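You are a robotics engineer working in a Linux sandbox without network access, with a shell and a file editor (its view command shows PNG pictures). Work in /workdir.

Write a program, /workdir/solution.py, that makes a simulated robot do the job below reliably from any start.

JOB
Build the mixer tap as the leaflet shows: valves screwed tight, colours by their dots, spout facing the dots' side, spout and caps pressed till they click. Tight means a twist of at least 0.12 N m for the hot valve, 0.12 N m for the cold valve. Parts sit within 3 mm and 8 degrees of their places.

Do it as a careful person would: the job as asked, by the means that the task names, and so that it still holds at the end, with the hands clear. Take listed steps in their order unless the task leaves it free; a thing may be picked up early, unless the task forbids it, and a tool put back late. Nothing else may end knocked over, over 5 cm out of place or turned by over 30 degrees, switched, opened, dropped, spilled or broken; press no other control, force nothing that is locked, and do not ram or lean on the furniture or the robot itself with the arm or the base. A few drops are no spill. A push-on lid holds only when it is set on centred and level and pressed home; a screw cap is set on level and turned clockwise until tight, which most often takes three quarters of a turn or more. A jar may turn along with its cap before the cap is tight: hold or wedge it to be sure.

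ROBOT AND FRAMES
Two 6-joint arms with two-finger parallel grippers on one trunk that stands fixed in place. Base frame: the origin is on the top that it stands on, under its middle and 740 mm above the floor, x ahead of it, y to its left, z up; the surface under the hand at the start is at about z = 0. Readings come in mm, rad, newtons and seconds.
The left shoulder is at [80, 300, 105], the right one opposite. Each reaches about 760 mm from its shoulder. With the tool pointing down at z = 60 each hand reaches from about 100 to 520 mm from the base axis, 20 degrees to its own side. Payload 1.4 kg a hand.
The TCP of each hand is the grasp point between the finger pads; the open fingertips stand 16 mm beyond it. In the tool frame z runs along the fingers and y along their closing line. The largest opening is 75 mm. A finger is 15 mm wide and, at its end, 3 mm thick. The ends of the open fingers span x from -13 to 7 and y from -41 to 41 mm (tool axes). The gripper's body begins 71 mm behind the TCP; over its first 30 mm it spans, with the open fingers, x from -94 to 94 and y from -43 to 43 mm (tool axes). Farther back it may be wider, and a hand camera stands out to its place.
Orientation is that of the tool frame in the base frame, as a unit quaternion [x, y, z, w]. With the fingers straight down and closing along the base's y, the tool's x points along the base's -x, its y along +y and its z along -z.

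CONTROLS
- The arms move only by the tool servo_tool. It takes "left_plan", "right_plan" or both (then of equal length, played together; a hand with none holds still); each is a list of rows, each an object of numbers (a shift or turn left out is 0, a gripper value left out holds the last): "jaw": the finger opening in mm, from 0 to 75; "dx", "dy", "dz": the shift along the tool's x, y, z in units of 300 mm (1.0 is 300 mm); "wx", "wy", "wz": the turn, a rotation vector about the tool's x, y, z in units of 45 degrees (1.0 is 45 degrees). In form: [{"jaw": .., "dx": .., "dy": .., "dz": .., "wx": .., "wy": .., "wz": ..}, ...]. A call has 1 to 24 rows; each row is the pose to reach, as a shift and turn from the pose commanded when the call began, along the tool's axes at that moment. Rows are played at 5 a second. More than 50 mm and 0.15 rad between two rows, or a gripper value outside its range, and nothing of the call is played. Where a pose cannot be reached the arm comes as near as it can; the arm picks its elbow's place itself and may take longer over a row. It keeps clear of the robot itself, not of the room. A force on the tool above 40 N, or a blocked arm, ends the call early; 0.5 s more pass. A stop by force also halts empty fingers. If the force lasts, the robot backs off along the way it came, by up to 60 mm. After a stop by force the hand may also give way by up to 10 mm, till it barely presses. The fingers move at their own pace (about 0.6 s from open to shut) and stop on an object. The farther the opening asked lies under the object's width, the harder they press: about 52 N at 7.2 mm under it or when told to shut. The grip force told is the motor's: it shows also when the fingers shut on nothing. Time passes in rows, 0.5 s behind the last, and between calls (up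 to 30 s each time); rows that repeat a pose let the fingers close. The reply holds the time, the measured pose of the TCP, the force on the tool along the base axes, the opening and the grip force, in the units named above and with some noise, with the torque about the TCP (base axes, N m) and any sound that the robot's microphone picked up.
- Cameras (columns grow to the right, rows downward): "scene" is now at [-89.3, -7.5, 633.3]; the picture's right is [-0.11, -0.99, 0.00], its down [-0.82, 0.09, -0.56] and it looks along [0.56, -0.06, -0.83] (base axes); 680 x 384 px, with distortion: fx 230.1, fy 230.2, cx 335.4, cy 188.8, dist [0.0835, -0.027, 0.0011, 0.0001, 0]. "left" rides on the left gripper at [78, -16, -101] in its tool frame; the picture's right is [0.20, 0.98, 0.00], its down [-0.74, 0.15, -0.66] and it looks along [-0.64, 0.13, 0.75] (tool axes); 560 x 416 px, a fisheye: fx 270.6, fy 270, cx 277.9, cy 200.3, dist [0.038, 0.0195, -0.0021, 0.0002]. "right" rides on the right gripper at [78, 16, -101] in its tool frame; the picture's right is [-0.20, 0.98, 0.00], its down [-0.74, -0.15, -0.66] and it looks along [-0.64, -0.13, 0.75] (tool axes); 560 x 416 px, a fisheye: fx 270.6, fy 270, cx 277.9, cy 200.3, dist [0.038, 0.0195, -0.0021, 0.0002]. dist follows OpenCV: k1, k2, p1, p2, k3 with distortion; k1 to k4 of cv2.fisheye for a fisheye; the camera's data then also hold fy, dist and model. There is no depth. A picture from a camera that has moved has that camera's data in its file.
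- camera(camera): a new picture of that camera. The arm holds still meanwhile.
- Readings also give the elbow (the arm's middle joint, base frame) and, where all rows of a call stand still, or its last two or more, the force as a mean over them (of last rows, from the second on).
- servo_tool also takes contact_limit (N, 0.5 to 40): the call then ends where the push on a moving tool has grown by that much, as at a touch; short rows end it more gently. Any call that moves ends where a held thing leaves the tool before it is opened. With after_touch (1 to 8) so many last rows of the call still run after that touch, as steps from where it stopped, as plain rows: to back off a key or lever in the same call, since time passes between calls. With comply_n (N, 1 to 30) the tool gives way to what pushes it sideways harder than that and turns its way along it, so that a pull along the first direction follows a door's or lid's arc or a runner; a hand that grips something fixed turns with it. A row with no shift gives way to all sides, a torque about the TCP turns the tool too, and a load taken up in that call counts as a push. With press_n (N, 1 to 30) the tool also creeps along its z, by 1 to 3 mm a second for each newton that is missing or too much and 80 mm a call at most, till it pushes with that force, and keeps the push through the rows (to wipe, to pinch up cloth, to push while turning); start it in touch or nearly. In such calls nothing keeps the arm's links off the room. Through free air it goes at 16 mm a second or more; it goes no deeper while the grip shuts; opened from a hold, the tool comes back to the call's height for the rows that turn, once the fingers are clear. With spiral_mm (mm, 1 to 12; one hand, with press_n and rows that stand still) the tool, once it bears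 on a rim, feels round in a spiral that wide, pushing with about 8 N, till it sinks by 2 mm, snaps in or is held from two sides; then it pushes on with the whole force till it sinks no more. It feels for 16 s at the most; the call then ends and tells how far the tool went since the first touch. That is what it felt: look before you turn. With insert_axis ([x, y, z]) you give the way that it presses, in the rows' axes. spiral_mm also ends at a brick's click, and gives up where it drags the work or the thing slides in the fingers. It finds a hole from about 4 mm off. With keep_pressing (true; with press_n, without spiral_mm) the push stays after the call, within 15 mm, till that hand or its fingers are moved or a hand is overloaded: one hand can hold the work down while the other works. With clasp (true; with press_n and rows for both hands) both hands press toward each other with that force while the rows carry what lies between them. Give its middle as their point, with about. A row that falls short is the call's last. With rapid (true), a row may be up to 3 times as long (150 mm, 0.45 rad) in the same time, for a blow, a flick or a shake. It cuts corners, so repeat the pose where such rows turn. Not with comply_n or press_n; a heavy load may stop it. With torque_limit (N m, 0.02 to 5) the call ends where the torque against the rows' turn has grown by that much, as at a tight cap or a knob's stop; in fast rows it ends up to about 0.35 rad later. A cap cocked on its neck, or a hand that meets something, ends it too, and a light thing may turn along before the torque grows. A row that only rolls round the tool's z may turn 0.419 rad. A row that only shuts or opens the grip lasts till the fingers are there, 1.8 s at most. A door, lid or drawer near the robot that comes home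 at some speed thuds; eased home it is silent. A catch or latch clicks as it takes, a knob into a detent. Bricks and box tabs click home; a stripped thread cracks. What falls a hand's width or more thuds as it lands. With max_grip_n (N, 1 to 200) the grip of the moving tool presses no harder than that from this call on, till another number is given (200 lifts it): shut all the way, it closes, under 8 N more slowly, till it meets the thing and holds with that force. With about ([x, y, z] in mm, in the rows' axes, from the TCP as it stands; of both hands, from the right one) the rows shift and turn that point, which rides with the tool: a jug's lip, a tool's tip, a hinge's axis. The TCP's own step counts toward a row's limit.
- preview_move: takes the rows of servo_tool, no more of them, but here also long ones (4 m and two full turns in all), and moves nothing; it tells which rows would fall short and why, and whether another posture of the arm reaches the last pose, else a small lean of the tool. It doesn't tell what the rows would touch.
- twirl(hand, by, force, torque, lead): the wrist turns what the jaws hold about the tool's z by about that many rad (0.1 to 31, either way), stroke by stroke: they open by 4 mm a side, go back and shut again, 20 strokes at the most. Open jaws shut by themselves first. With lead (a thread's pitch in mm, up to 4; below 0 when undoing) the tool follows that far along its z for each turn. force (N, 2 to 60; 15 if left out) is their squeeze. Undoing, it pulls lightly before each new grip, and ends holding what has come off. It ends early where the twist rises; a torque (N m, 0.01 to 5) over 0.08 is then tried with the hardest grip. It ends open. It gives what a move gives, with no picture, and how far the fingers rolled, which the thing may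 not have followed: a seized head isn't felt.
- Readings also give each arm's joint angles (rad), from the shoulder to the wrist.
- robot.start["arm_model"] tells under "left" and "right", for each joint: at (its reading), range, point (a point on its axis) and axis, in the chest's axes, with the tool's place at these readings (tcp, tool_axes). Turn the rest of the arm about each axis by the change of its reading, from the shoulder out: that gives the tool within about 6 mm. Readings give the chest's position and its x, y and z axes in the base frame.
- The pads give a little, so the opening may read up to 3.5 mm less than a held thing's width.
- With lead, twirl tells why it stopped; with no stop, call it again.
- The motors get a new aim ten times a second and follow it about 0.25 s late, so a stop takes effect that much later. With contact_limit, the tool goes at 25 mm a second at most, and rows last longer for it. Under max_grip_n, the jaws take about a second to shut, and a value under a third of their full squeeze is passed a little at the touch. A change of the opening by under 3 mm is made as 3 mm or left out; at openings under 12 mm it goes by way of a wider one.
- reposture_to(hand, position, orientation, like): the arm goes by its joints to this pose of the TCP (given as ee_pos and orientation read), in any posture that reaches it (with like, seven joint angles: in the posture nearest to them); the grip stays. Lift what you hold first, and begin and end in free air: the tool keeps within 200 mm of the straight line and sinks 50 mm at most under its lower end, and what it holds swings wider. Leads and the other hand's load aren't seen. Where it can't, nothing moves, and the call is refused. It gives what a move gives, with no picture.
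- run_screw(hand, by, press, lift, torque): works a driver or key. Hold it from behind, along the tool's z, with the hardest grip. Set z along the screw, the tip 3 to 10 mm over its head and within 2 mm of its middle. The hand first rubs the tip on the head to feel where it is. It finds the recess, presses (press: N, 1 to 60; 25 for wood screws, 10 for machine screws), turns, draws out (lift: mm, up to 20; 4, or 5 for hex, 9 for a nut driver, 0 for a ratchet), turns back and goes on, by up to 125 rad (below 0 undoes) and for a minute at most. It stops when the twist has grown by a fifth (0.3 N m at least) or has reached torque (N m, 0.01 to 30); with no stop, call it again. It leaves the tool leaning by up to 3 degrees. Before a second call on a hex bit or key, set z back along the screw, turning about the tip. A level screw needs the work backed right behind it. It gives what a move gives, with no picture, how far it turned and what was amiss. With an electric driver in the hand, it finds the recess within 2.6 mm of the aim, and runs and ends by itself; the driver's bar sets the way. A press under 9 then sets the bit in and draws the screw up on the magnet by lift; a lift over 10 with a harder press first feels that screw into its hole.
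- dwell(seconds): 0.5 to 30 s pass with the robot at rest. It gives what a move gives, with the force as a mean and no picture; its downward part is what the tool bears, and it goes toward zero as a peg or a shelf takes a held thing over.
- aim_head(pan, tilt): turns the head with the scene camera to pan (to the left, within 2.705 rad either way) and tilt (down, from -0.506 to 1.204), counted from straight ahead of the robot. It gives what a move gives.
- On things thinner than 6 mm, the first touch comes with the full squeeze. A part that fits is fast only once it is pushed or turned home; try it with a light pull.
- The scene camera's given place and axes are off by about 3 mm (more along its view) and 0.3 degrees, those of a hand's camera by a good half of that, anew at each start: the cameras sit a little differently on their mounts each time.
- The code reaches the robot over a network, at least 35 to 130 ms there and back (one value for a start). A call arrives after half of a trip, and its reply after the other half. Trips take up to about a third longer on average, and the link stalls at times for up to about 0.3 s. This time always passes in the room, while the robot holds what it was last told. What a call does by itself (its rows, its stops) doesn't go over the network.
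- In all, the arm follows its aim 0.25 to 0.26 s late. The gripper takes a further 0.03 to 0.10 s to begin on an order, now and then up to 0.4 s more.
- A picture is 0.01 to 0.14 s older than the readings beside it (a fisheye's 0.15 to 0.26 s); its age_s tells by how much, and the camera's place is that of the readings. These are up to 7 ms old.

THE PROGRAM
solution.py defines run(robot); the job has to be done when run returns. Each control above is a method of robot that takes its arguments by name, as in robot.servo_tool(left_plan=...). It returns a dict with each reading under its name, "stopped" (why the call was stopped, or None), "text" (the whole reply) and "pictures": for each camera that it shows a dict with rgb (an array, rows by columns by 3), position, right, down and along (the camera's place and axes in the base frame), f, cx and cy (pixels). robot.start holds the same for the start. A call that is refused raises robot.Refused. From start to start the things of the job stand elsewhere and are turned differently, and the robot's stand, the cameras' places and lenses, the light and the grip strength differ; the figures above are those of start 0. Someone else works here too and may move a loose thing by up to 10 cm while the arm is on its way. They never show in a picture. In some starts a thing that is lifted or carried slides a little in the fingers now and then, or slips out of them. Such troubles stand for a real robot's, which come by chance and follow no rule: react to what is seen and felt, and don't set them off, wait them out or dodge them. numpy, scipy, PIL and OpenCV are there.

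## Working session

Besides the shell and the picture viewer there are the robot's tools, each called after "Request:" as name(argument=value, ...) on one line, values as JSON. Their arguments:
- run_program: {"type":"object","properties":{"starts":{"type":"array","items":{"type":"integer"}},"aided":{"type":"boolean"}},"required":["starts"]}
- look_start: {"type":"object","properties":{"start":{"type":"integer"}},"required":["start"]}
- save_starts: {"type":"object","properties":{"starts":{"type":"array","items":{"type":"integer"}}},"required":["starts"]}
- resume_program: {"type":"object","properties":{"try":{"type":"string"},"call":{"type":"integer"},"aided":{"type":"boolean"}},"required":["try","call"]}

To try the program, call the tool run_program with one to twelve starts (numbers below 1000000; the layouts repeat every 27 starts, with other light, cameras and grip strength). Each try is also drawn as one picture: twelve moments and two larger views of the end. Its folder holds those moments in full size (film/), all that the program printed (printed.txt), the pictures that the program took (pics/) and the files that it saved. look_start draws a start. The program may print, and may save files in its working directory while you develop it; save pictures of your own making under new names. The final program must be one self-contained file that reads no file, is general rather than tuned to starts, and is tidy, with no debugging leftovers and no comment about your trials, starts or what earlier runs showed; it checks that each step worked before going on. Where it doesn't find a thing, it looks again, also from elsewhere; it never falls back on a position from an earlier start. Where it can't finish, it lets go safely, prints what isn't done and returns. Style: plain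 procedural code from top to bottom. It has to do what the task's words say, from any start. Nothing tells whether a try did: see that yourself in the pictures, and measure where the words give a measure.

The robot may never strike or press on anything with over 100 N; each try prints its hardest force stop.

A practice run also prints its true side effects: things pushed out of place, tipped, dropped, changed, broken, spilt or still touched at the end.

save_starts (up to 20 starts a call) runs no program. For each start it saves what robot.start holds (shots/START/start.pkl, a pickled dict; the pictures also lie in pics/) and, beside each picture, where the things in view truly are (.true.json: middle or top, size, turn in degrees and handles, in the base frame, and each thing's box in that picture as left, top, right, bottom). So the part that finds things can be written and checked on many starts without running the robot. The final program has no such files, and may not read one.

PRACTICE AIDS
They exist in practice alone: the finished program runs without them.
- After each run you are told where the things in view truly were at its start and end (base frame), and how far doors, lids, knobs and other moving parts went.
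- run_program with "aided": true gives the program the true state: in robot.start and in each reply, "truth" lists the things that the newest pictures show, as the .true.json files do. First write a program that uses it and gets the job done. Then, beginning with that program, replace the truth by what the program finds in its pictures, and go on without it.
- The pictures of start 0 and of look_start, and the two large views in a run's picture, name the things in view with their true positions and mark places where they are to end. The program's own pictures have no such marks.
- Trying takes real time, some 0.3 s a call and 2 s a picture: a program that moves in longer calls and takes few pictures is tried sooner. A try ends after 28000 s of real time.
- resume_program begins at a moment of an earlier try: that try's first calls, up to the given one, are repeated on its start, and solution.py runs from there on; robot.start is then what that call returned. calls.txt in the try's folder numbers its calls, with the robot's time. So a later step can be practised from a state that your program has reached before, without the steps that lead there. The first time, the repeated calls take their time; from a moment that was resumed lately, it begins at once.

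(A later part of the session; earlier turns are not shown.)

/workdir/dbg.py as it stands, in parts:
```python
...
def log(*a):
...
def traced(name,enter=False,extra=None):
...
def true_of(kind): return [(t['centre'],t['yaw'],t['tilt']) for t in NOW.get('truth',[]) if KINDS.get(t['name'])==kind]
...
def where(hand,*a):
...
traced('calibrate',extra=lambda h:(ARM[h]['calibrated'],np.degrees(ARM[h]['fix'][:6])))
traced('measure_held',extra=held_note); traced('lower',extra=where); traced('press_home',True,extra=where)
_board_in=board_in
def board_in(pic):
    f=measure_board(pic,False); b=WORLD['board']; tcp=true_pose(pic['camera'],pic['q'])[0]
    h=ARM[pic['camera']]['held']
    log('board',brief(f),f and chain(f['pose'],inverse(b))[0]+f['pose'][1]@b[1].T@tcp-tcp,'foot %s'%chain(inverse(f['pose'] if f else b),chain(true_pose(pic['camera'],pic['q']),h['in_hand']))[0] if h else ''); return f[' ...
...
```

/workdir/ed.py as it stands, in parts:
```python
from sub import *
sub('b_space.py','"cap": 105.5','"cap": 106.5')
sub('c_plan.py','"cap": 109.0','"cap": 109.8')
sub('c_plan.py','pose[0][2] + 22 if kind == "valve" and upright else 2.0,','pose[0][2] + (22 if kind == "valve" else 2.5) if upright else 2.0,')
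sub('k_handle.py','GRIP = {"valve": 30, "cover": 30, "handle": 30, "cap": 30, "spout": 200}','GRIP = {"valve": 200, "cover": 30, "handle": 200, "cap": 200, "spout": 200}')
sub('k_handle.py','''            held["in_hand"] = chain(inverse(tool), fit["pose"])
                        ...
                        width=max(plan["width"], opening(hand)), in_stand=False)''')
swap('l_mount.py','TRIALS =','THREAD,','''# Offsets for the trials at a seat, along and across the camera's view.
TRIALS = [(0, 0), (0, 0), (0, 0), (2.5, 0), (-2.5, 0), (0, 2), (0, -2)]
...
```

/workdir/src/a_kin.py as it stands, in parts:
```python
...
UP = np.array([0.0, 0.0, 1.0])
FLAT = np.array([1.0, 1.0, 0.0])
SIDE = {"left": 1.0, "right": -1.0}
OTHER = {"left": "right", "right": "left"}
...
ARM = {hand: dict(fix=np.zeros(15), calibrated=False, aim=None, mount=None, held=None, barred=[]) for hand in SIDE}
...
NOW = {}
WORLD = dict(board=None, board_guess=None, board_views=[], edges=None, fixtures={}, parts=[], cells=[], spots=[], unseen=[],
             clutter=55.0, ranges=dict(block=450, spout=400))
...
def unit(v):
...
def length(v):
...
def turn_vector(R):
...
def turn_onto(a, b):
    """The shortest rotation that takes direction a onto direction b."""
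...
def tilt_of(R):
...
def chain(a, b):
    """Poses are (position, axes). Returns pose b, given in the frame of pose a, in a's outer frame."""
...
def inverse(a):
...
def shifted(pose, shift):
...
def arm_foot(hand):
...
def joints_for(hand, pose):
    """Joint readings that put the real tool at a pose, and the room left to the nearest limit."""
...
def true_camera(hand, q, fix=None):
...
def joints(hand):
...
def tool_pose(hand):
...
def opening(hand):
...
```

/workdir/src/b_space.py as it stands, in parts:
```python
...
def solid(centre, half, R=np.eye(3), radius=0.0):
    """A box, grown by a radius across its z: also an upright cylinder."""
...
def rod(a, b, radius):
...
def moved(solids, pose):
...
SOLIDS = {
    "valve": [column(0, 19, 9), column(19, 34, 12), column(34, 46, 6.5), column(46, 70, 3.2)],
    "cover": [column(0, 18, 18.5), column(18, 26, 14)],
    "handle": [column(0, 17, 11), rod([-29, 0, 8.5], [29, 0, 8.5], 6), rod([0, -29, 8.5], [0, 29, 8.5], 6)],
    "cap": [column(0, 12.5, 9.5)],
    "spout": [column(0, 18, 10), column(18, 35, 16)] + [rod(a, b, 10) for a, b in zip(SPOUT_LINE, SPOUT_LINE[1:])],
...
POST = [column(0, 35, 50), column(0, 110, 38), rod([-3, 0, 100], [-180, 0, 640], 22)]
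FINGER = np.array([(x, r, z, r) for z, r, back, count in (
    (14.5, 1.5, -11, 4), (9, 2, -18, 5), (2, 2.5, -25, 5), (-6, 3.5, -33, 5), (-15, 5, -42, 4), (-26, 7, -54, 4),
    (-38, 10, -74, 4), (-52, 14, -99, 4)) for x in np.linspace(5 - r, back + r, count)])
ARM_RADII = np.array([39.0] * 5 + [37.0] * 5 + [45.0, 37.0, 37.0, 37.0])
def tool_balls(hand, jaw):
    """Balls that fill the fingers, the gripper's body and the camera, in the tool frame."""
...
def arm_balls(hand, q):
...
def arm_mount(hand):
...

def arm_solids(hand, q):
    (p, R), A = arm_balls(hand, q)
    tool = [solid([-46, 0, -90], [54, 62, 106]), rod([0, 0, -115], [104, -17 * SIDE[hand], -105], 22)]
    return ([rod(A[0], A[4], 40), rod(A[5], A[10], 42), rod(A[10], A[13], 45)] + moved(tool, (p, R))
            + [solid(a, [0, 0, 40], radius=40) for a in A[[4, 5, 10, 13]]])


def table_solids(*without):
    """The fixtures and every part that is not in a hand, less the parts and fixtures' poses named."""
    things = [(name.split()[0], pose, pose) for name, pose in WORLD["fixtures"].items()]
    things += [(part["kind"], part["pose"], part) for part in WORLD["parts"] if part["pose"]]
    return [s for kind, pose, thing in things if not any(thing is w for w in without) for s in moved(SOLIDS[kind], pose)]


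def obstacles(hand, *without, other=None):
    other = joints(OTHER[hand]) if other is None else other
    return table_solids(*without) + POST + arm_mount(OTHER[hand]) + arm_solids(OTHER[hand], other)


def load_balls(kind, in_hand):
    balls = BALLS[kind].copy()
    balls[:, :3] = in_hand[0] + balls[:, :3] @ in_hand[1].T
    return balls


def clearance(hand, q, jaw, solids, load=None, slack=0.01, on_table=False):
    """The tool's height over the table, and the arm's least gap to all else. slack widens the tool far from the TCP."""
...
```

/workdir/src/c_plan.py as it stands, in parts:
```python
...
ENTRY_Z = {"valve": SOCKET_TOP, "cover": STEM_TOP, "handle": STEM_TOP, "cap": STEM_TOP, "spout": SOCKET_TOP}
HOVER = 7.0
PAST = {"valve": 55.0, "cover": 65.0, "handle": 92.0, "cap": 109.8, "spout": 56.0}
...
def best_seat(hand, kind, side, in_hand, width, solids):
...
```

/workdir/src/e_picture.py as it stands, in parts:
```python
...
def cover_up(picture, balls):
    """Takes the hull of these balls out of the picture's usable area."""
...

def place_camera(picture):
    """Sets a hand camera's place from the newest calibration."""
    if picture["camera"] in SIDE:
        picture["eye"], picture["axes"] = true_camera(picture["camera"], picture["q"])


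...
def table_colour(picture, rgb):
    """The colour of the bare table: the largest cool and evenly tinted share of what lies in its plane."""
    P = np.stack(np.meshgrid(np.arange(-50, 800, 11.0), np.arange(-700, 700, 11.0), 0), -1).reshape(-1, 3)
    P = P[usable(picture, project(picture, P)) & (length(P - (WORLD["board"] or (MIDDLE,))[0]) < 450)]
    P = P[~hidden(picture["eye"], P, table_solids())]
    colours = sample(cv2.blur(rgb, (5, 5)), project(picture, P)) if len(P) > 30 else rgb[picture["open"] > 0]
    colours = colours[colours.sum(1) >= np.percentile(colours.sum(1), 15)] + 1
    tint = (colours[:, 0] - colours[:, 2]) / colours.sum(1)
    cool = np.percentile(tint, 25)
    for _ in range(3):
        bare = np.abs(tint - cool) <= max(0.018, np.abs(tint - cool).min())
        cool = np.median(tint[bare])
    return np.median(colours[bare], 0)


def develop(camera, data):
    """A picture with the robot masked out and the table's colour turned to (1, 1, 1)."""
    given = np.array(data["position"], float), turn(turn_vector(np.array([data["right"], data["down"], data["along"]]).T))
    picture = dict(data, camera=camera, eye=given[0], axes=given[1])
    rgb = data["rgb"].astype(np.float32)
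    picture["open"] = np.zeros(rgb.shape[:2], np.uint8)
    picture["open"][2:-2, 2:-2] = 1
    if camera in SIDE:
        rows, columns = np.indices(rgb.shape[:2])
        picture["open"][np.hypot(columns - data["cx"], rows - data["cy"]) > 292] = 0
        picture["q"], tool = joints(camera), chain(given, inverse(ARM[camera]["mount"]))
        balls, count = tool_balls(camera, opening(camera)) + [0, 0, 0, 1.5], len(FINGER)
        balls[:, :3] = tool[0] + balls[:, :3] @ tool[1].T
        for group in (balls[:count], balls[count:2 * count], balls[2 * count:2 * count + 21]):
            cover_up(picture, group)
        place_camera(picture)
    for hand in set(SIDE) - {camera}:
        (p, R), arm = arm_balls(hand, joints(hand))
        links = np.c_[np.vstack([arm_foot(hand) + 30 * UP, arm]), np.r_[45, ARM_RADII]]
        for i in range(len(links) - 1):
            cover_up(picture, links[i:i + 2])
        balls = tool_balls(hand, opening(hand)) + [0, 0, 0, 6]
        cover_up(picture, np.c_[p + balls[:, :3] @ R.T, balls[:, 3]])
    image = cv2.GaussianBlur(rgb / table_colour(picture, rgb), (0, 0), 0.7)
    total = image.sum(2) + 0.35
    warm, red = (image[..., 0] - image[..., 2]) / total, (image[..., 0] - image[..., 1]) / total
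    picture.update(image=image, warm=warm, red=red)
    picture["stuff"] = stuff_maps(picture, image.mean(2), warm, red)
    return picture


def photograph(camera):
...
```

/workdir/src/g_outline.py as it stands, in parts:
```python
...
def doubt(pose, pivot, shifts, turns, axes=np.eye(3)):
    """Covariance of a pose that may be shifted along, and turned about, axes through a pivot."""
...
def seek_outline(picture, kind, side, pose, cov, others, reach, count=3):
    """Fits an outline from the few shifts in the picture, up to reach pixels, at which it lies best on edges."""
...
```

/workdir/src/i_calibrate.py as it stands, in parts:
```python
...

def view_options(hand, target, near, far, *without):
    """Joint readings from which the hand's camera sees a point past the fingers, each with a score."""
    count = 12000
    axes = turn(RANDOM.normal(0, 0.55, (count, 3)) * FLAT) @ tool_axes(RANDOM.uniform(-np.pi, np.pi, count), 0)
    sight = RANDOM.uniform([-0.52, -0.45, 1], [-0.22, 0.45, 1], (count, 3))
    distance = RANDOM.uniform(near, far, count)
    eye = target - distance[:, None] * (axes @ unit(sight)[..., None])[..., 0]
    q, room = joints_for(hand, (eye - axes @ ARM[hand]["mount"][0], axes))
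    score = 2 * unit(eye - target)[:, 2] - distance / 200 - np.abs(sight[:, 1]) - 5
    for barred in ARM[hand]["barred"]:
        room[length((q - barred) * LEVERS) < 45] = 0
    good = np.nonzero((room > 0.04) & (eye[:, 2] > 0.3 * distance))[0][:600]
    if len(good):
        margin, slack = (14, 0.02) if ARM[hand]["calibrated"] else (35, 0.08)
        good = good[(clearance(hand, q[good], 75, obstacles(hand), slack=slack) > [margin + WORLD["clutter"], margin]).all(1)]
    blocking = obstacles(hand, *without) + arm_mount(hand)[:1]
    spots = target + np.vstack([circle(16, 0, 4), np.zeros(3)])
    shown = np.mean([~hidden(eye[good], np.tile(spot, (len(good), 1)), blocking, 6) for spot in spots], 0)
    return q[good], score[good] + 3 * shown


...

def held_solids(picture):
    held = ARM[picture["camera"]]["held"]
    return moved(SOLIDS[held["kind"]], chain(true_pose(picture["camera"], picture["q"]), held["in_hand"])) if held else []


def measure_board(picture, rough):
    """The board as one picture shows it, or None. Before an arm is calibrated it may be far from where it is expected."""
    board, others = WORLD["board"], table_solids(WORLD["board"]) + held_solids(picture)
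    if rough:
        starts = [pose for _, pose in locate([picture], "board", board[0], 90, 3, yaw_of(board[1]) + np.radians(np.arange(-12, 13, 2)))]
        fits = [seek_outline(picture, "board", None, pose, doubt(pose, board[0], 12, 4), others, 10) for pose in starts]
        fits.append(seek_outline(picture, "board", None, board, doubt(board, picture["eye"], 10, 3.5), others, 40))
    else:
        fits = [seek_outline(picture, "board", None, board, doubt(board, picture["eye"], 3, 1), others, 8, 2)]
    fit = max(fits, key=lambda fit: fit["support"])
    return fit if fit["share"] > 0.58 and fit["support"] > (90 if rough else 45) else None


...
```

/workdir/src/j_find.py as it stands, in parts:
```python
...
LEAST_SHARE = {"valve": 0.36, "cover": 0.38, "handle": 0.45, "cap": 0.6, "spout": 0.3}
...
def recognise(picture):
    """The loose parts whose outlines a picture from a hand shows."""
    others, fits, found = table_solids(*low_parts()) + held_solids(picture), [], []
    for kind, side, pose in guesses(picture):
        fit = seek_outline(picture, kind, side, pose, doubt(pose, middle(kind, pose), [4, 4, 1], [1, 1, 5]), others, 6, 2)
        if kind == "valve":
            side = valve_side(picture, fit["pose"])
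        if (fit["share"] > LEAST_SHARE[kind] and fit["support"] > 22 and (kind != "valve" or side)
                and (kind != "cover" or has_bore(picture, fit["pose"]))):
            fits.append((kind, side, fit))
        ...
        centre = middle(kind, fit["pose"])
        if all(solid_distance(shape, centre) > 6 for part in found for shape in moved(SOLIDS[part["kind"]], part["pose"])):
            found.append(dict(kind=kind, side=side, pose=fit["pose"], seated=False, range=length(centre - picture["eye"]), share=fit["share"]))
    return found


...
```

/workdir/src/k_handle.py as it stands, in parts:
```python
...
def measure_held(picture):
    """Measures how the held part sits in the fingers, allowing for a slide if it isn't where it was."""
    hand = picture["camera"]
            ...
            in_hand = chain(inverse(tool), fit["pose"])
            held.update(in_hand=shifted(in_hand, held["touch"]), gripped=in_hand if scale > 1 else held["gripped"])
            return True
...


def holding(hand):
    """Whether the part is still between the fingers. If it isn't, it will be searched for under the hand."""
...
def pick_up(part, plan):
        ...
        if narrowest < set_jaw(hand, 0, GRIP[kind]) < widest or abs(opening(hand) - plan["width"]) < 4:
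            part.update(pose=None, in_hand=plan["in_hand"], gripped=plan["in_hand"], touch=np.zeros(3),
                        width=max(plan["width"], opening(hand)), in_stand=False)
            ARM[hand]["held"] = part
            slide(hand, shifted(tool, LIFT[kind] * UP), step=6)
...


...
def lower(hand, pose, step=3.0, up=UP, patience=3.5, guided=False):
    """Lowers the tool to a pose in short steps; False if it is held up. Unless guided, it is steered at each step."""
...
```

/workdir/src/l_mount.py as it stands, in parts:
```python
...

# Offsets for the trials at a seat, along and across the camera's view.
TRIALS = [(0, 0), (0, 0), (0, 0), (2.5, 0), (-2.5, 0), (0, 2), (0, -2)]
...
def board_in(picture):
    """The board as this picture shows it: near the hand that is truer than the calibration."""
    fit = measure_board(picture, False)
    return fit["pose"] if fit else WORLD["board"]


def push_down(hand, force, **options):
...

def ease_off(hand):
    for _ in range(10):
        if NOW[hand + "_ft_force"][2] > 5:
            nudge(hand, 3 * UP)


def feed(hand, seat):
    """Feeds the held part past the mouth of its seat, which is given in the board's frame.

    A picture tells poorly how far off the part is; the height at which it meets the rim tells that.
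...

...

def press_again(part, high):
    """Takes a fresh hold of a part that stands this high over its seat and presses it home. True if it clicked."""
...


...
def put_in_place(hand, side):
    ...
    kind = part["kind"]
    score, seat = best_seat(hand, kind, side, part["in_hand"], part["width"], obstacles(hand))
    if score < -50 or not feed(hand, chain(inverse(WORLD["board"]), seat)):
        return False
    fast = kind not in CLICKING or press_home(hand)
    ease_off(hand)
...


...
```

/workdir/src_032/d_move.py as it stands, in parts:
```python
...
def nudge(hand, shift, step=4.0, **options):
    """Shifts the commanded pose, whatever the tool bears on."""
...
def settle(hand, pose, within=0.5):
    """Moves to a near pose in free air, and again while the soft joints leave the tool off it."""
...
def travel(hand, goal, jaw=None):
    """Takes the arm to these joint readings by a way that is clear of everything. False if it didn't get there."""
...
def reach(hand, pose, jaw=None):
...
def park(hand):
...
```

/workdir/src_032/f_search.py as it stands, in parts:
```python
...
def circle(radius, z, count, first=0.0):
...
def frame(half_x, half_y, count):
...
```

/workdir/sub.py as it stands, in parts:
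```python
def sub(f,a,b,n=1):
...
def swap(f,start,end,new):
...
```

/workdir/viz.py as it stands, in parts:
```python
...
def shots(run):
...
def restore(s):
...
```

```bash
cd /workdir; cp -r src src_037; cat > ed1.py <<'E'
from sub import *
swap('b_space.py','def arm_solids','def table_solids','''def arm_solids(hand, q):
    (p, R), A = arm_balls(hand, q)
    tool = [solid([-46, 0, -122], [54, 60, 74]), rod([0, 0, -115], [104, -17 * SIDE[hand], -105], 22)]
    tool += [solid([5 - wide, sign * (opening(hand) / 2 + thick), z], [wide, thick, high]) for sign in (-1, 1)
             for wide, thick, z, high in ((12, 2, 8, 8), (21, 4, -9, 9), (40, 10, -33, 15))]
    return ([rod(A[0], A[4], 40), rod(A[5], A[10], 42), rod(A[10], A[13], 45)] + moved(tool, (p, R))
            + [solid(a, [0, 0, 40], radius=40) for a in A[[4, 5, 10, 13]]])


def held_pose(hand):
    return chain(tool_pose(hand), ARM[hand]["held"]["in_hand"])


def held_solids(hands=SIDE):
    return [s for hand in hands if ARM[hand]["held"] for s in moved(SOLIDS[ARM[hand]["held"]["kind"]], held_pose(hand))]


''')
swap('b_space.py','def obstacles','def load_balls','''def obstacles(hand, *without, other=None):
    """All that an arm has to keep clear of, with the other arm at these joint readings or else where it is."""
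    load = [] if any(ARM[OTHER[hand]]["held"] is w for w in without) else held_solids([OTHER[hand]])
    other = joints(OTHER[hand]) if other is None else other
    return table_solids(*without) + POST + arm_mount(OTHER[hand]) + arm_solids(OTHER[hand], other) + load


''')
swap('i_calibrate.py','def held_solids','def measure_board','')
for f in('i_calibrate.py','j_find.py'): sub(f,'held_solids(picture)','held_solids()',0)
sub('j_find.py',', share=fit["share"]))','))')
sub('i_calibrate.py','circle(16, 0, 4)','circle(10, 0, 6)')
sub('i_calibrate.py','def measure_board(picture, rough):','def measure_board(picture, rough, least=0.58):')
sub('i_calibrate.py','fit["share"] > 0.58 and fit["support"] > (90 if rough else 45)','fit["share"] > least and fit["support"] > (90 if rough else 40)')
swap('e_picture.py','        picture["q"], tool = joints(camera)','    image = cv2.GaussianBlur(rgb','''        picture["q"] = joints(camera)
        cover_tool(picture, camera, chain(given, inverse(ARM[camera]["mount"])), 1.5, 21)
        place_camera(picture)
    for hand in set(SIDE) - {camera}:
        tool, arm = arm_balls(hand, joints(hand))
        links = np.c_[np.vstack([arm_foot(hand) + 30 * UP, arm]), np.r_[45, ARM_RADII]]
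        for i in range(len(links) - 1):
            cover_up(picture, links[i:i + 2])
        cover_tool(picture, hand, tool, 2.5 if ARM[hand]["held"] else 10, 99)
''')
sub('e_picture.py','def place_camera','''def cover_tool(picture, hand, tool, margin, body):
    """Takes a hand's fingers, and so many balls of its body, out of the picture's usable area."""
    balls, count = tool_balls(hand, opening(hand)) + [0, 0, 0, margin], len(FINGER)
    balls[:, :3] = tool[0] + balls[:, :3] @ tool[1].T
    for group in (balls[:count], balls[count:2 * count], balls[2 * count:2 * count + body]):
        cover_up(picture, group)


def place_camera''')
sub('k_handle.py','held.update(in_hand=shifted(in_hand, held["touch"]), gripped=','held.update(in_hand=in_hand, gripped=')
sub('k_handle.py',''', touch=np.zeros(3),
                        width=max''',''',
                        width=max''')
swap('l_mount.py','# Offsets for','THREAD,','''# Offsets for the trials at a seat, along and across the view of the holding hand's camera.
TRIALS = [(0, 0), (0, 0), (0, 0), (-2, 0), (2, 0), (0, 2), (0, -2), (-4.5, 0), (4.5, 0)]
''')
sub('l_mount.py','''    fit = measure_board(picture, False)
    return fit["pose"]''','''    fit = measure_board(picture, False, 0.42)
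    return fit["pose"]''')
swap('l_mount.py','def feed','def press_again','''def watch(hand):
    """Brings the free hand to where its camera sees the held part across the holding hand's line of sight."""
    other, foot = OTHER[hand], held_pose(hand)[0]
    views = [view_options(other, foot + 4 * UP, near, far, ARM[hand]["held"]) for near, far in ((140, 300), (300, 600))]
    q, score = (np.concatenate(values) for values in zip(*views))
    if not (ARM[other]["calibrated"] and len(q)):
        return False
    across = length(np.cross(unit(foot - true_camera(other, q)[0]), unit(foot - true_camera(hand, joints(hand))[0])))
    lowered = moved(arm_solids(hand, joints(hand)), (-30 * UP, np.eye(3)))
    score = np.where((across > 0.55) & (clearance(other, q, 75, lowered)[:, 1] > 14), score + 5 * across, -99)
    return any(score[k] > -50 and travel(other, q[k], 75) for k in np.argsort(-score)[:2])


def cross_check(picture, board):
    """Measures with the other hand's camera what this picture tells poorly: how far off the held part is, and its tilt."""
    hand = picture["camera"]
    part, second = ARM[hand]["held"], photograph(OTHER[hand])
    over = chain(board_in(second), inverse(board))
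    pose, axes = chain(over, held_pose(hand)), turn_onto(UP, held_pose(hand)[0] - picture["eye"])
    fit = seek_outline(second, part["kind"], part["side"], pose, doubt(pose, pose[0], [0.7, 0.7, 5], 2, axes), table_solids(), 12)
    if fit["share"] > LEAST_SHARE[part["kind"]] and fit["support"] > 8 and fit["strain"] < 16:
        part["in_hand"] = part["gripped"] = chain(inverse(tool_pose(hand)), chain(inverse(over), fit["pose"]))
        return True
    return False


def feed(hand, seat):
    """Feeds the held part past the mouth of its seat, which is given in the board's frame. True if it shows there."""
    part = ARM[hand]["held"]
    kind, entry, watched = part["kind"], ENTRY_Z[part["kind"]], False

    def tool_at(board, z):
        return chain(chain(board, (seat[0] * FLAT + z * UP, seat[1])), inverse(part["in_hand"]))

    def look():
        picture = photograph(hand)
        seen, board = measure_held(picture), board_in(picture)
        seen = watched and cross_check(picture, board) or seen
        return board, seen, unit((held_pose(hand)[0] - picture["eye"]) * FLAT)

    if not (reach(hand, tool_at(WORLD["board"], entry + HOVER + 3)) and holding(hand)):
        return False
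    for trial, (along, across) in enumerate(TRIALS):
        if trial % 3 == 0 and kind != "cover":
            watched = watch(hand)
        for _ in range(3):
            board, _, sight = look()
            aside = along * sight + across * np.cross(UP, sight)
            off, R = chain(inverse(tool_pose(hand)), shifted(tool_at(board, entry + HOVER), aside))
            if length(turn_vector(R)) > 0.17:
                return False
            settle(hand, shifted(tool_at(board, entry + HOVER), aside), 1)
            if length(off @ tool_pose(hand)[1].T * FLAT) < 2:
                break
        lower(hand, shifted(tool_at(board, entry - 1), aside), patience=4.5)
        if not lower(hand, tool_at(board, seat[0][2] - 2), 3, patience=6, guided=True) and kind == "valve" and trial:
            push_down(hand, 10, spiral_mm=4)
        if not holding(hand):
            return False
        board = look()[0]
        foot = chain(inverse(board), held_pose(hand))[0]
        if foot[2] < PAST[kind] and length((foot - seat[0]) * FLAT) < 6:
            return True
        nudge(hand, (entry + HOVER - foot[2]) * UP)
        settle(hand, shifted(tool_pose(hand), (entry + HOVER + 3 - held_pose(hand)[0][2]) * UP), 2)
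    return False


def press_home(hand):
    """Pushes the held part down, harder each time, till there is a click. Then takes the push off.

    The soft joints turn some of the push sideways, so the hand gives way to that."""
    NOW["heard"], start = "", tool_pose(hand)[0]
    for force in (10, 16, 23, 29, None, None, None):
        stopped = push_down(hand, force) if force else not nudge(hand, -2.5 * UP)
        clicked = "snap" in NOW["heard"] or "click" in NOW["heard"]
        if clicked or stopped or length(tool_pose(hand)[0] - start) > 18:
            break
        sideways = np.array(NOW[hand + "_ft_force"]) * FLAT
        if length(sideways) > 7:
            nudge(hand, 0.5 * sideways)
    ease_off(hand)
    return clicked


''')
sub('l_mount.py','''    score, seat = best_seat(hand, kind, side, part["in_hand"], part["width"], obstacles(hand))
    if score < -50 or not feed(hand, chain(inverse(WORLD["board"]), seat)):
        return False
''','''    for _ in range(3):
        score, seat = best_seat(hand, kind, side, part["in_hand"], part["width"], obstacles(hand))
        fed = score > -50 and feed(hand, chain(inverse(WORLD["board"]), seat))
        park(OTHER[hand])
        if fed or not ARM[hand]["held"]:
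            break
    if not fed:
        return False
''')
E
python3 ed1.py; cat > ed2.py <<'E'
s=open('dbg.py').read()
s=s.replace("f=measure_board(pic,False); b=WORLD['board']","f=measure_board(pic,False,.42); b=WORLD['board']")
s=s.replace("traced('measure_held',extra=held_note);","traced('watch',extra=lambda h:'eye %s'%chain(inverse(WORLD['board']),true_camera(OTHER[h],joints(OTHER[h])))[0]); traced('cross_check',extra=lambda p,b:'foot %s tilt %.1f true %s'%(chain(inverse(b),held_pose(p['camera']))[0],np.degrees(tilt_of(b[1].T@held_pose(p['camera'])[1])),[t for t in true_of(ARM[p['camera']]['held']['kind']) if length((np.array(t[0])-held_pose(p['camera'])[0])*FLAT)<60]))\ntraced('measure_held',extra=held_note);")
open('dbg.py','w').write(s)
E
python3 ed2.py; cat dbg_end.py; ./mkr.sh 037_start7 spout None
```

```text
_run=run
def run(robot):
    try: _run(robot)
    except Exception: log(traceback.format_exc()); print(traceback.format_exc()[-600:])
    log('cpu',time.process_time())
 499  mount spout None
```

Request:
resume_program(try="037_start7", call=499, aided=true)

```text
start 7: the program ran to its end; ended at 1100 s after 129 calls; force stops 0; side effects: none; picture: runs/038_start7/film.png
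truly, at the start (base frame, mm): valve cover middle [546.0, 352.0, 13.0], turned 39.0 degrees; cross handle middle [340.0, 347.0, 9.0], turned 10.0 degrees; valve cover middle [164.0, 55.0, 13.0], turned -168.0 degrees; cross handle middle [163.0, -133.0, 9.0], turned -10.0 degrees; hot valve middle [492.0, 102.0, 11.0], turned -169.0 degrees; index cap middle [15.0, -106.0, 6.0], turned 7.0 degrees; cold valve middle [478.0, 380.0, 11.0], turned -156.0 degrees; index cap middle [465.0, 462.0, 6.0], turned -87.0 degrees; spout middle [260.0, -104.0, 88.0], turned -135.0 degrees; tap leaflet middle [591.0, -66.0, 133.0], turned -135.0 degrees
truly, at the end (base frame, mm): valve cover middle [379.0, 166.0, 75.0], turned 8.0 degrees; cross handle middle [378.0, 166.0, 97.0], turned -43.0 degrees; valve cover middle [272.0, 61.0, 75.0], turned -153.0 degrees; cross handle middle [272.0, 60.0, 97.0], turned 37.0 degrees; index cap middle [378.0, 166.0, 113.0], turned 96.0 degrees; index cap middle [272.0, 60.0, 113.0], turned -102.0 degrees; spout middle [293.0, 141.0, 123.0], turned -131.0 degrees
[]
```

```bash
cd /workdir; cut -c1-200 runs/038_start7/log.txt | awk '$1>=510' | head -70; python3 look.py 038_start7:$(grep cross_check runs/038_start7/log.txt | head -4 | awk '{printf "%s%d,%d",(NR>1?",":""),$1-1,$1}'):0,0,70:90
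```

```text
 511    lower right [ 287.2 -136.    72. ] t120 6 [-0.  -0.9  0.5] 8 -> True at [ 287.2 -136.5   71.2] F [ 0.7 -0.5  1.1] w 44.2
 512    grip 18.2 at [ 288.2 -136.2   71.1] F [ 1.3 -1.2 -0.2] w 18.2
 514    grip 18.2 at [ 288.3 -137.1   99.6] F [-0.5  0.1 -2.6] w 18.2
 515    measure_held pic -> True shift [-0.8 -0.6  0.2] turn [ 0.  -1.3 -0.7]
 515   pick_up -> True 
 515   put_in_place right None
 515    feed right [ 0.  0. 43.] t0
 517     grip 18.2 at [325.8 105.8 138.1] F [-1.3 -1.7 -2.1] w 18.2
 519     watch right -> True eye [   6.4 -102.7  283.8]
 520     measure_held pic -> True shift [-0.6  0.1 -0.6] turn [-0.7 -0.7 -0.6]
 520     board fit 0.64/70 [-2.   0.5  0.1] foot [ 3.2  1.2 72.9]
 521      board fit 0.73/106 [-1.4 -1.2 -0.6] 
 521     cross_check pic [326.5 115.3   0.2] t0 -> True foot [ 3.7  1.6 72.9] tilt 1.3 true [([294.0, 138.0, 151.0], -135.0, 2)]
 524     measure_held pic -> True shift [ 3.2  0.4 -1.4] turn [-0.1  0.5  0.8]
 524     board fit 0.65/63 [-2.7  0.9  0.7] foot [ 2.6  2.4 65. ]
 525      board fit 0.72/108 [-1.2 -1.2 -1. ] 
 525     cross_check pic [326.  115.7   0.7] t0 -> True foot [ 4.7  3.7 65.9] tilt 1.8 true [([295.0, 141.0, 144.0], -136.0, 2)]
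 527     measure_held pic -> True shift [ 0.1 -0.2  0.9] turn [ 0.4 -0.9  0.1]
 527     board fit 0.64/62 [-2.3  1.2  0.6] foot [-0.4 -0.1 67.7]
 528      board fit 0.73/110 [-1.1 -0.8 -1.3] 
 528     cross_check pic [326.6 115.9   0.6] t1 -> True foot [-0.9 -0.6 67.7] tilt 1.6 true [([294.0, 145.0, 147.0], -136.0, 2)]
 534     lower right [327.4 112.6 127.5] t120 -> True at [326.7 113.4 127.2] F [3.7 1.4 1.1] w 18.2
 537     lower right [327.5 112.7 108.5] t120 3 -> False at [326.3 114.5 125.6] F [-2.  -3.9  6.9] w 18.2
 538     grip 18.2 at [326.3 114.5 125.6] F [-1.2 -3.8  6.4] w 18.2
 539     measure_held pic -> True shift [ 0.8 -0.  -1.5] turn [0.4 0.8 0.3]
 539     board fit 0.62/57 [-2.8  0.8 -1.2] foot [-1.8 -1.6 60.1]
 540      board fit 0.70/107 [-1.1 -0.7 -0.7] 
 540     cross_check pic [325.6 115.   -1.2] t0 -> True foot [ 0.5 -0.  61. ] tilt 0.9 true [([295.0, 145.0, 135.0], -134.0, 2)]
 544     measure_held pic -> True shift [ 0.9  0.2 -0.9] turn [ 0.  -0.2  0.1]
 544     board fit 0.64/64 [-1.8  0.3  0.4] foot [ 2.4  2.5 70.5]
 545      board fit 0.70/108 [-1.  -0.6 -0.5] 
 545     cross_check pic [326.9 115.3   0.4] t1 -> True foot [ 0.5  1.2 69.8] tilt 1.4 true [([295.0, 145.0, 149.0], -134.0, 3)]
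 550     lower right [327.9 113.2 127.2] t118 -> True at [328.1 113.4 127.3] F [1.5 1.1 0.5] w 18.2
 553     lower right [328.  113.4 108.2] t118 3 -> False at [327.  115.7 126. ] F [-1.9 -3.7  6.2] w 18.2
 554     grip 18.2 at [327.  115.7 126. ] F [-0.9 -4.1  5.4] w 18.2
 555     measure_held pic -> True shift [ 0.6 -0.3 -1.8] turn [ 0.4  1.9 -0.1]
 555     board fit 0.64/58 [-2.5  1.  -1.2] foot [-1.4 -1.4 60.8]
 556      board fit 0.69/107 [-0.9 -0.3 -0.6] 
 556     cross_check pic [326.3 115.3  -1.2] t0 -> True foot [ 0.5 -0.2 61.5] tilt 1.4 true [([294.0, 146.0, 139.0], -133.0, 2)]
 560     measure_held pic -> True shift [ 0.5 -0.1 -0.4] turn [ 0.3 -0.8  0.3]
 560     board fit 0.65/61 [-2.6  0.9  0.6] foot [ 2.7  1.7 69.3]
 561      board fit 0.68/104 [-0.9 -0.5 -0.5] 
 561     cross_check pic [326.2 115.6   0.6] t1 -> True foot [ 1.9  0.8 68.8] tilt 2.2 true [([294.0, 145.0, 147.0], -133.0, 4)]
 566     lower right [327.8 114.  127.1] t116 -> True at [327.7 113.9 127.4] F [-1.3 -2.1 -1.3] w 18.2
 569     lower right [327.9 114.2 108.1] t116 3 -> False at [326.8 116.5 125.7] F [-1.6 -4.   5.6] w 18.2
 570     grip 18.2 at [326.8 116.5 125.7] F [-1.  -4.3  6. ] w 18.2
 571     measure_held pic -> True shift [ 0.4 -0.6 -1.6] turn [-0.1  1.8 -0. ]
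 571     board fit 0.60/58 [-2.9  1.2 -1.5] foot [-1.4 -1.5 61.1]
 572      board fit 0.68/107 [-0.8 -0.4 -0.6] 
 572     cross_check pic [325.9 115.5  -1.5] t0 -> True foot [-0.  -0.7 61.5] tilt 1.6 true [([294.0, 146.0, 140.0], -132.0, 3)]
 576     watch right -> True eye [-31.8 -82.8 248.4]
 577     measure_held pic -> True shift [ 0.4 -0.2 -0.1] turn [-0.3 -0.5  0.3]
 577     board fit 0.63/60 [-1.8  1.2  0.5] foot [ 1.2  1.6 70.4]
 578      board fit 0.71/111 [-1.7 -0.2 -0.6] 
 578     cross_check pic [327.3 115.8   0.5] t1 -> True foot [-0.3  0.5 70.2] tilt 3.6 true [([295.0, 146.0, 148.0], -133.0, 4)]
 581     measure_held pic -> True shift [-2.8 -0.1 -1.2] turn [ 1.6 -0.4  0.9]
 581     board fit 0.51/53 [-0.7  0.1  0.2] foot [ 2.1 -0.6 71. ]
 582      board fit 0.77/127 [-1.5  0.1 -0. ] 
 582     cross_check pic [328.5 114.8   0.2] t1 -> True foot [ 2.6 -1.6 70.5] tilt 3.2 true [([294.0, 141.0, 148.0], -135.0, 1)]
 585     measure_held pic -> True shift [ 1.9 -1.1 -0.1] turn [ 2.2 -0.2  0.5]
 585     board fit 0.51/47 [-0.8  0.2  0. ] foot [ 1.7  2.8 66.5]
 586      board fit 0.72/108 [-1.6 -0.1 -0.9] 
 586     cross_check pic [328.3 114.6   0. ] t0 -> True foot [ 0.4  1.4 66. ] tilt 1.3 true [([297.0, 143.0, 145.0], -134.0, 4)]
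 591     lower right [331.5 111.2 126. ] t115 -> False at [332.  112.  128.6] F [-1.5 -0.4  0.3] w 18.2
 600     lower right [331.8 113.3 107. ] t115 3 -> False at [330.1 114.2 109.3] F [ 0.  -0.9  6.4] w 18.2
 601     grip 18.2 at [330.1 114.1 109.3] F [-1.  -1.   5.2] w 18.2
 602     measure_held pic -> True shift [ 0.5 -1.1 -2. ] turn [ 0.8  1.6 -0.3]
 602     board None None foot [-1.  -0.8 43.7]
 603      board fit 0.83/95 [-2.2 -0.6 -0.3] 
 603     cross_check pic [328.1 113.8   0. ] t0 -> True foot [-1.1 -1.1 43.8] tilt 2.3 true [([296.0, 144.0, 124.0], -132.0, 3)]
038_start7 520 mount/put_in_place/feed []
038_start7 521 mount/put_in_place/feed/cross_check []
038_start7 524 mount/put_in_place/feed []
038_start7 525 mount/put_in_place/feed/cross_check []
038_start7 527 mount/put_in_place/feed []
038_start7 528 mount/put_in_place/feed/cross_check []
038_start7 539 mount/put_in_place/feed []
038_start7 540 mount/put_in_place/feed/cross_check []
```

View /workdir/v/a.png

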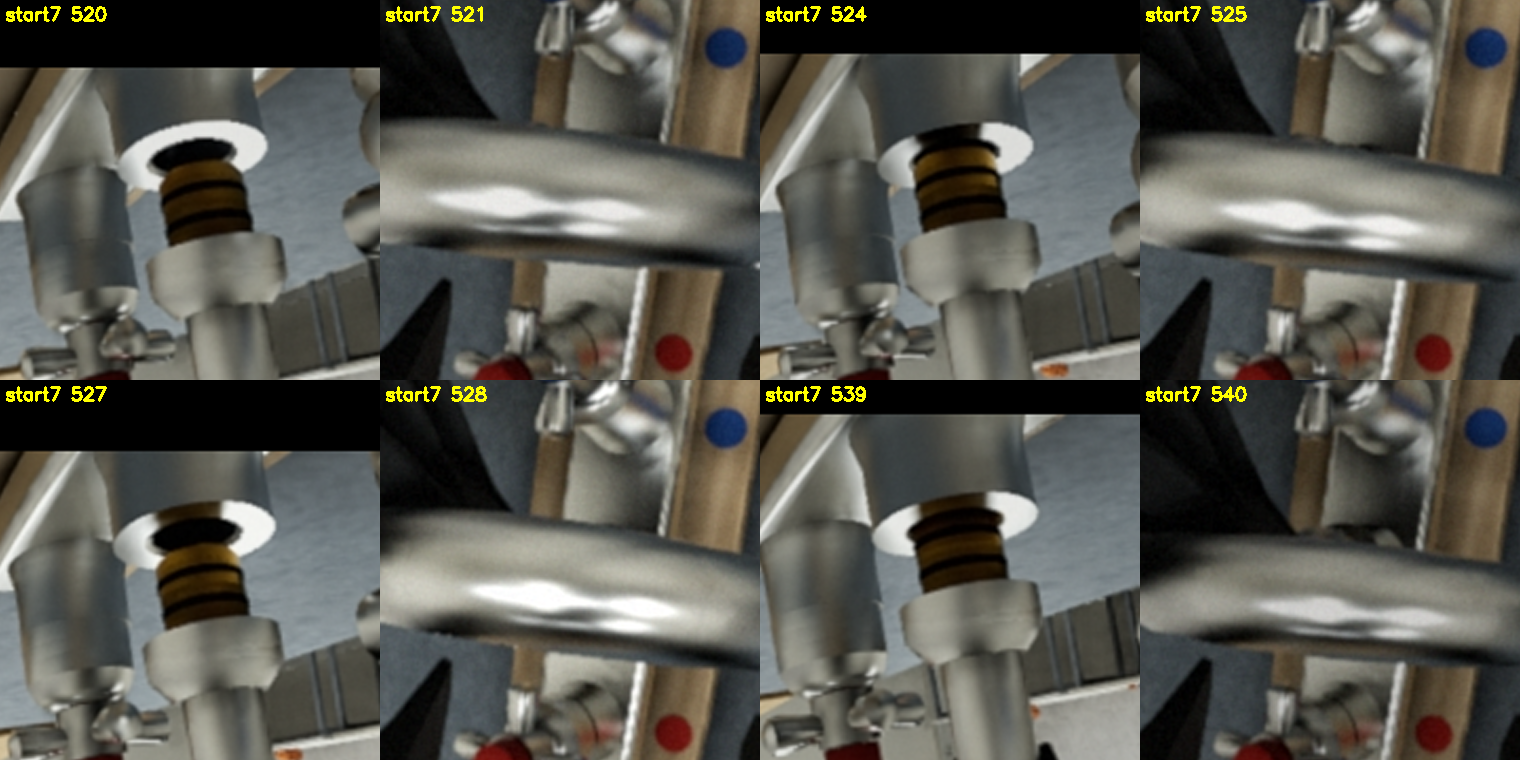

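```bash
cd /workdir; cut -c1-200 runs/038_start7/log.txt | awk '$1>=603'
```

```text
 603      board fit 0.83/95 [-2.2 -0.6 -0.3] 
 603     cross_check pic [328.1 113.8   0. ] t0 -> True foot [-1.1 -1.1 43.8] tilt 2.3 true [([296.0, 144.0, 124.0], -132.0, 3)]
 603    feed -> True 
 605    press_home right
 606     PRESS 10 at [328.9 114.4 107.7] F [-1.9 -5.5 10.3] w 18.2 []
 607     PRESS 16 at [327.9 116.2 105.9] F [ -4.2 -12.3  15.9] w 18.2 []
 609     PRESS 23 at [326.  116.3 102. ] F [ -3.7 -11.4  20.9] w 18.2 []
 611     PRESS 29 at [323.3 112.9  93.4] F [ -4.3 -14.4  27.9] w 18.5 ['heard: snap']
 611     SOUND heard: snap
 621    press_home -> True at [328.4 110.9 102.8] F [3.  7.1 9.5] w 18.2
 626     board None None 
 626    height_on_board pic  spout [328.1 113.8  43. ] t0 -> -2.49 
 626   put_in_place -> True 
 626  mount -> True 
 628  cpu 12.717734406
```

```bash
cd /workdir; cat > ed1.py <<'E'
from sub import *
swap('b_space.py','def obstacles','def load_balls','''def obstacles(hand, *without, other=None):
    """All that an arm has to keep clear of, with the other arm at these joint readings or else where it is."""
    other = joints(OTHER[hand]) if other is None else other
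    return table_solids(*without) + POST + arm_mount(OTHER[hand]) + arm_solids(OTHER[hand], other) + held_solids([OTHER[hand]])


''')
sub('i_calibrate.py','def view_options(hand, target, near, far, *without):','def view_options(hand, target, near, far, *without, openness=3):')
sub('i_calibrate.py','score[good] + 3 * shown','score[good] + openness * shown')
sub('l_mount.py','near, far, ARM[hand]["held"]) for','near, far, openness=10) for')
swap('l_mount.py','def ease_off','def watch','''def ease_off(hand):
    """Gives way till the tool hardly presses any more."""
    for _ in range(14):
        force = np.array(NOW[hand + "_ft_force"])
        if force[2] > 5 or length(force * FLAT) > 9:
            nudge(hand, unit(force) * min(0.4 * length(force), 6))


''')
sub('l_mount.py','length(tool_pose(hand)[0] - start) > 18:','length((tool_pose(hand)[0] - start) * [2, 2, 1]) > 28:')
E
python3 ed1.py; ./mkr.sh 037_start7 spout None
```

```text
 499  mount spout None
```

Request:
resume_program(try="037_start7", call=499, aided=true)

```text
start 7: the program ran to its end; ended at 1039 s after 66 calls; force stops 0; side effects: none; picture: runs/039_start7/film.png
truly, at the start (base frame, mm): valve cover middle [546.0, 352.0, 13.0], turned 39.0 degrees; cross handle middle [340.0, 347.0, 9.0], turned 10.0 degrees; valve cover middle [164.0, 55.0, 13.0], turned -168.0 degrees; cross handle middle [163.0, -133.0, 9.0], turned -10.0 degrees; hot valve middle [492.0, 102.0, 11.0], turned -169.0 degrees; index cap middle [15.0, -106.0, 6.0], turned 7.0 degrees; cold valve middle [478.0, 380.0, 11.0], turned -156.0 degrees; index cap middle [465.0, 462.0, 6.0], turned -87.0 degrees; spout middle [260.0, -104.0, 88.0], turned -135.0 degrees; tap leaflet middle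 [591.0, -66.0, 133.0], turned -135.0 degrees
truly, at the end (base frame, mm): valve cover middle [379.0, 166.0, 75.0], turned 8.0 degrees; cross handle middle [378.0, 166.0, 97.0], turned -43.0 degrees; valve cover middle [272.0, 61.0, 75.0], turned -153.0 degrees; cross handle middle [272.0, 60.0, 97.0], turned 52.0 degrees; index cap middle [378.0, 166.0, 113.0], turned 96.0 degrees; index cap middle [272.0, 60.0, 113.0], turned -102.0 degrees; spout middle [295.0, 143.0, 123.0], turned -135.0 degrees
[]
```

```bash
cd /workdir; cat > fl.sh <<'E'
#!/bin/sh
# fl.sh run from to
awk -v a=$2 -v b=$3 '$1>=a && $1<=b' runs/$1/log.txt | grep -v "measure_held pic -> True\|  grip " | sed 's/cross_check pic \[[^]]*\] t[0-9]* ->/cc/; s/  */ /g' | cut -c1-${4:-150}
E
chmod +x fl.sh; ./fl.sh 039_start7 515 999; python3 look.py 039_start7:$(grep cross_check runs/039_start7/log.txt | head -2 | awk '{printf "%s%d,%d",(NR>1?",":""),$1-1,$1}'):0,0,70:90
```

```text
 517 watch right -> True eye [ 58.5 -207.8 270.4]
 518 board fit 0.61/67 [-2.4 0.5 0.2] foot [ 2.4 4.5 72.2]
 519 board fit 0.77/144 [ 1.1 0.2 -0.3] 
 519 cc True foot [ 7.3 7.9 74.1] tilt 2.1 true [([297.0, 130.0, 151.0], -136.0, 3)]
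 522 board fit 0.69/70 [-2.2 0.9 0.7] foot [ 3.2 2.8 67.2]
 523 board fit 0.78/134 [ 1.5 0.1 -0.1] 
 523 cc True foot [ 4. 2.8 66.9] tilt 3.7 true [([297.0, 143.0, 143.0], -135.0, 5)]
 529 lower right [328.1 117.4 124.7] t120 -> True at [328.6 117.6 124.3] F [ 1.6 2.1 -0.5] w 17.9
 536 lower right [328.1 117.6 105.7] t120 3 -> False at [327.1 117.9 109.5] F [-0.6 -4.5 6.3] w 17.9
 538 board fit 0.56/52 [-2.5 1.3 -1.3] foot [ 0.1 -1.4 44.3]
 539 board fit 0.80/130 [ 1.2 0.4 -0.2] 
 539 cc True foot [-1. -2. 43.9] tilt 1.5 true [([295.0, 143.0, 124.0], -133.0, 1)]
 539 feed -> True 
 541 press_home right
 542 PRESS 10 at [326.5 120.5 108.4] F [-1.8 -7.1 10.7] w 17.9 []
 544 PRESS 16 at [325.8 120.4 106.9] F [ -2.8 -12.8 15.7] w 17.9 []
 546 PRESS 23 at [324.4 120.2 101.6] F [ -3.3 -12.4 20.6] w 17.7 []
 548 PRESS 29 at [322. 120.1 96.2] F [ -5.1 -16.1 28.7] w 17.7 []
 551 SOUND heard: snap
 560 press_home -> True at [327.8 116.6 105. ] F [-0.2 4.1 4.4] w 17.7
 563 board None None 
 563 height_on_board pic spout [328.1 113.8 43. ] t0 -> -3.32 
 563 put_in_place -> True 
 563 mount -> True 
 565 cpu 6.357140926
039_start7 518 mount/put_in_place/feed []
039_start7 519 mount/put_in_place/feed/cross_check []
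039_start7 522 mount/put_in_place/feed []
039_start7 523 mount/put_in_place/feed/cross_check []
```

```bash
cd /workdir; cat summ.py; python3 summ.py 037 | cut -c1-250; cat > q14.py <<'E'
from viz import *
for run in sys.argv[1:]:
    S=shots(run); s=[s for s in S if s['tag'].endswith('feed') and s['arm'][s['camera']]['held']['kind']=='spout'][-1]; pic=restore(s); h=s['camera']
    tool=tool_pose(h); B=WORLD['board']; print(run,h,'tool in board',chain(inverse(B),tool)[0],'z axis',tool[1][:,2]@B[1],'y',tool[1][:,1]@B[1])
    for p in WORLD['parts']:
        if p['kind'] in('handle','cap'):
            print(p['kind'],chain(inverse(B),p['pose'])[0][0].round(),[clearance(h,joints_for(h,shifted(tool,-d*UP))[0],j,moved(SOLIDS[p['kind']],p['pose']))[0,1].round(1) for d,j in((-30,18),(0,18),(14,18),(0,32))])
E
python3 q14.py 039_start7 037_start1 037_start15 037_start25 037_start9
```

```text
import sys,glob,re
for d in sorted(sum([glob.glob('/workdir/runs/'+a+'*') for a in sys.argv[1:]],[]),key=lambda d:(d.split('/')[-1][:3],int(d.split('start')[1]))):
    try: L=open(d+'/log.txt').read().split('\n')
    except Exception: print(d,'no log'); continue
    out=[]; cur=None; head=[]
    for l in L:
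        t=l[5:].strip(); n=l[:4].strip()
        if t.startswith('mount ->'): cur.append('' if 'True' in t else 'FAILED'); continue
        if t.startswith('mount '): cur=[n+':'+'-'.join(w[:2] for w in t.split()[1:])]; out.append(cur); continue
        c=cur if cur is not None else head
        if t.startswith('calibrate') and 'False' in t: c.append('NOCAL')
        elif t.startswith('survey') and 'False' in t: c.append('NOSURVEY')
        elif t.startswith('plan_for'): c.append('NOPLAN' if 'None]' in t.split('->')[1][-8:] else t.split('plan ')[1][0].upper()+('~' if 'spot' in t else ''))
        elif t.startswith('STOP'): c.append('' if 'torque' in t or 'it sank' in t else 'reach@'+n if 'out of reach' in t else 'STOP@%s(%s)'%(n,re.sub(r'.*hand\): ','',t)[:40]))
        elif t.startswith('SOUND'): c.append(t[13:])
        elif t.startswith('PRESS'): c.append('p'+t.split()[1])
        elif t.startswith('look_at'): c.append('o' if 'pic' in t else 'x')
        elif t.startswith('lower') and 'False' in t: c.append('held@'+n)
        elif t.startswith('board None'): c.append('b?')
        elif t.startswith('measure_held') and 'False' in t: c.append('h?')
        elif t.startswith('height_on'): c.append('z'+t.split('->')[1].strip()[:4])
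        elif re.search(r'-> (False|None)',t) and not t.startswith(('set_aside','inspect','drag')): c.append(t.split()[0]+'!'+n)
        elif t.startswith(('drag','press_again')) and '->' not in t: c.append(t.split()[0]+'@'+n)
        elif 'Error' in l: c.append(l[:100])
        elif t.startswith('cpu'): head.append('calls %s cpu %d'%(n,float(t.split()[1])))
    f=lambda c:re.sub(r'\b([ox])( \1)+\b',lambda m:m[1]+str(len(m[0])//2+1),' '.join(w for w in c if w))
    print(d.split('/')[-1],f(head),'|',' | '.join(f(c) for c in out))
037_start1 o28 calls 695 cpu 101 | 157:va-ho L~ o L b? held@210 b? held@222 pspiral z-0.0 | 271:va-co L~ o L b? held@322 b? held@333 pspiral z-0.0 | 381:co-ho L held@413 z-0.9 | 419:co-co L held@452 z-0.8 | 458:ha-ho L held@485 z0.30 | 491:ha-co L he
037_start7 o9 calls 840 cpu 108 | 89:va-ho L held@116 z-0.7 | 161:va-co L held@188 z0.23 | 238:co-ho L held@272 z-0.0 | 278:co-co R z-0.3 | 319:ha-ho L z-0.4 | 355:ha-co L z-0.2 | 388:ca-ho L held@401 held@418 held@428 held@443 h? p10 p16 p23 snap z-
037_start9 o2 calls 599 cpu 58 | 65:va-ho L held@94 z-0.1 | 137:va-co L held@146 held@158 held@170 pspiral z-3.0 | 216:co-ho L z-1.1 | 255:co-co L refit!258 pick_up!258 R held@295 z-0.6 | 301:ha-ho L refit!306 pick_up!306 R held@333 held@344 pspiral 
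037_start15 o9 calls 605 cpu 65 | 82:va-ho L z-0.4 | 156:va-co L~ h? h? o L b? z-0.1 | 254:co-ho L held@288 z-0.9 | 293:co-co R z-0.9 | 332:ha-ho L held@363 z0.21 | 369:ha-co L held@397 z1.92 | 402:ca-ho L held@429 held@444 h? p10 p16 p23 p29 snap z-
037_start25 o7 calls 576 cpu 62 | 80:va-ho L~ o L held@127 held@137 pspiral z0.20 | 178:va-co L held@190 h? held@204 held@216 pspiral z0.02 | 280:co-ho L held@311 z-0.5 | 317:co-co L held@350 z-0.7 | 356:ha-ho L held@380 z0.24 | 386:ha-co R held@418 
039_start7 right tool in board [ -2.24  -3.64 109.46] z axis [-0.59 -0.64 -0.48] y [ 0.74 -0.68  0.  ]
handle -75.0 [np.float64(37.4), np.float64(24.8), np.float64(22.8), np.float64(19.2)]
cap 75.0 [np.float64(44.1), np.float64(19.6), np.float64(7.3), np.float64(15.3)]
handle 75.0 [np.float64(40.1), np.float64(22.2), np.float64(10.5), np.float64(19.4)]
cap -75.0 [np.float64(47.4), np.float64(42.9), np.float64(42.9), np.float64(37.1)]
037_start1 right tool in board [-1.86  1.15 91.15] z axis [-0.44 -0.8  -0.42] y [ 0.88 -0.47 -0.02]
handle -75.0 [np.float64(29.1), np.float64(25.3), np.float64(25.8), np.float64(18.9)]
cap 75.0 [np.float64(33.2), np.float64(18.0), np.float64(16.4), np.float64(14.4)]
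handle 75.0 [np.float64(32.7), np.float64(14.0), np.float64(4.7), np.float64(8.2)]
cap -75.0 [np.float64(45.6), np.float64(45.5), np.float64(45.9), np.float64(39.0)]
037_start15 right tool in board [  8.15   3.13 110.18] z axis [-0.77 -0.43 -0.47] y [ 0.49 -0.87 -0.01]
cap -75.0 [np.float64(56.5), np.float64(51.9), np.float64(52.6), np.float64(49.1)]
handle 75.0 [np.float64(38.5), np.float64(16.3), np.float64(4.9), np.float64(15.4)]
handle -75.0 [np.float64(46.6), np.float64(33.5), np.float64(32.3), np.float64(31.0)]
cap 75.0 [np.float64(37.5), np.float64(10.7), np.float64(-1.0), np.float64(9.5)]
037_start25 right tool in board [  5.01   3.33 111.15] z axis [-0.63 -0.62 -0.47] y [ 0.71 -0.71 -0.  ]
handle -75.0 [np.float64(43.9), np.float64(31.2), np.float64(29.7), np.float64(26.6)]
handle 75.0 [np.float64(44.8), np.float64(19.7), np.float64(9.6), np.float64(16.6)]
cap -75.0 [np.float64(54.3), np.float64(49.2), np.float64(49.6), np.float64(44.3)]
cap 75.0 [np.float64(41.4), np.float64(16.7), np.float64(7.7), np.float64(12.9)]
037_start9 right tool in board [ 2.23  5.19 91.73] z axis [-0.42 -0.75 -0.51] y [ 0.87 -0.49 -0.  ]
handle -75.0 [np.float64(33.2), np.float64(28.6), np.float64(28.8), np.float64(22.5)]
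cap 75.0 [np.float64(35.4), np.float64(19.9), np.float64(15.2), np.float64(13.7)]
cap -75.0 [np.float64(48.7), np.float64(48.2), np.float64(47.5), np.float64(42.3)]
handle 75.0 [np.float64(32.3), np.float64(15.4), np.float64(9.6), np.float64(9.1)]
```

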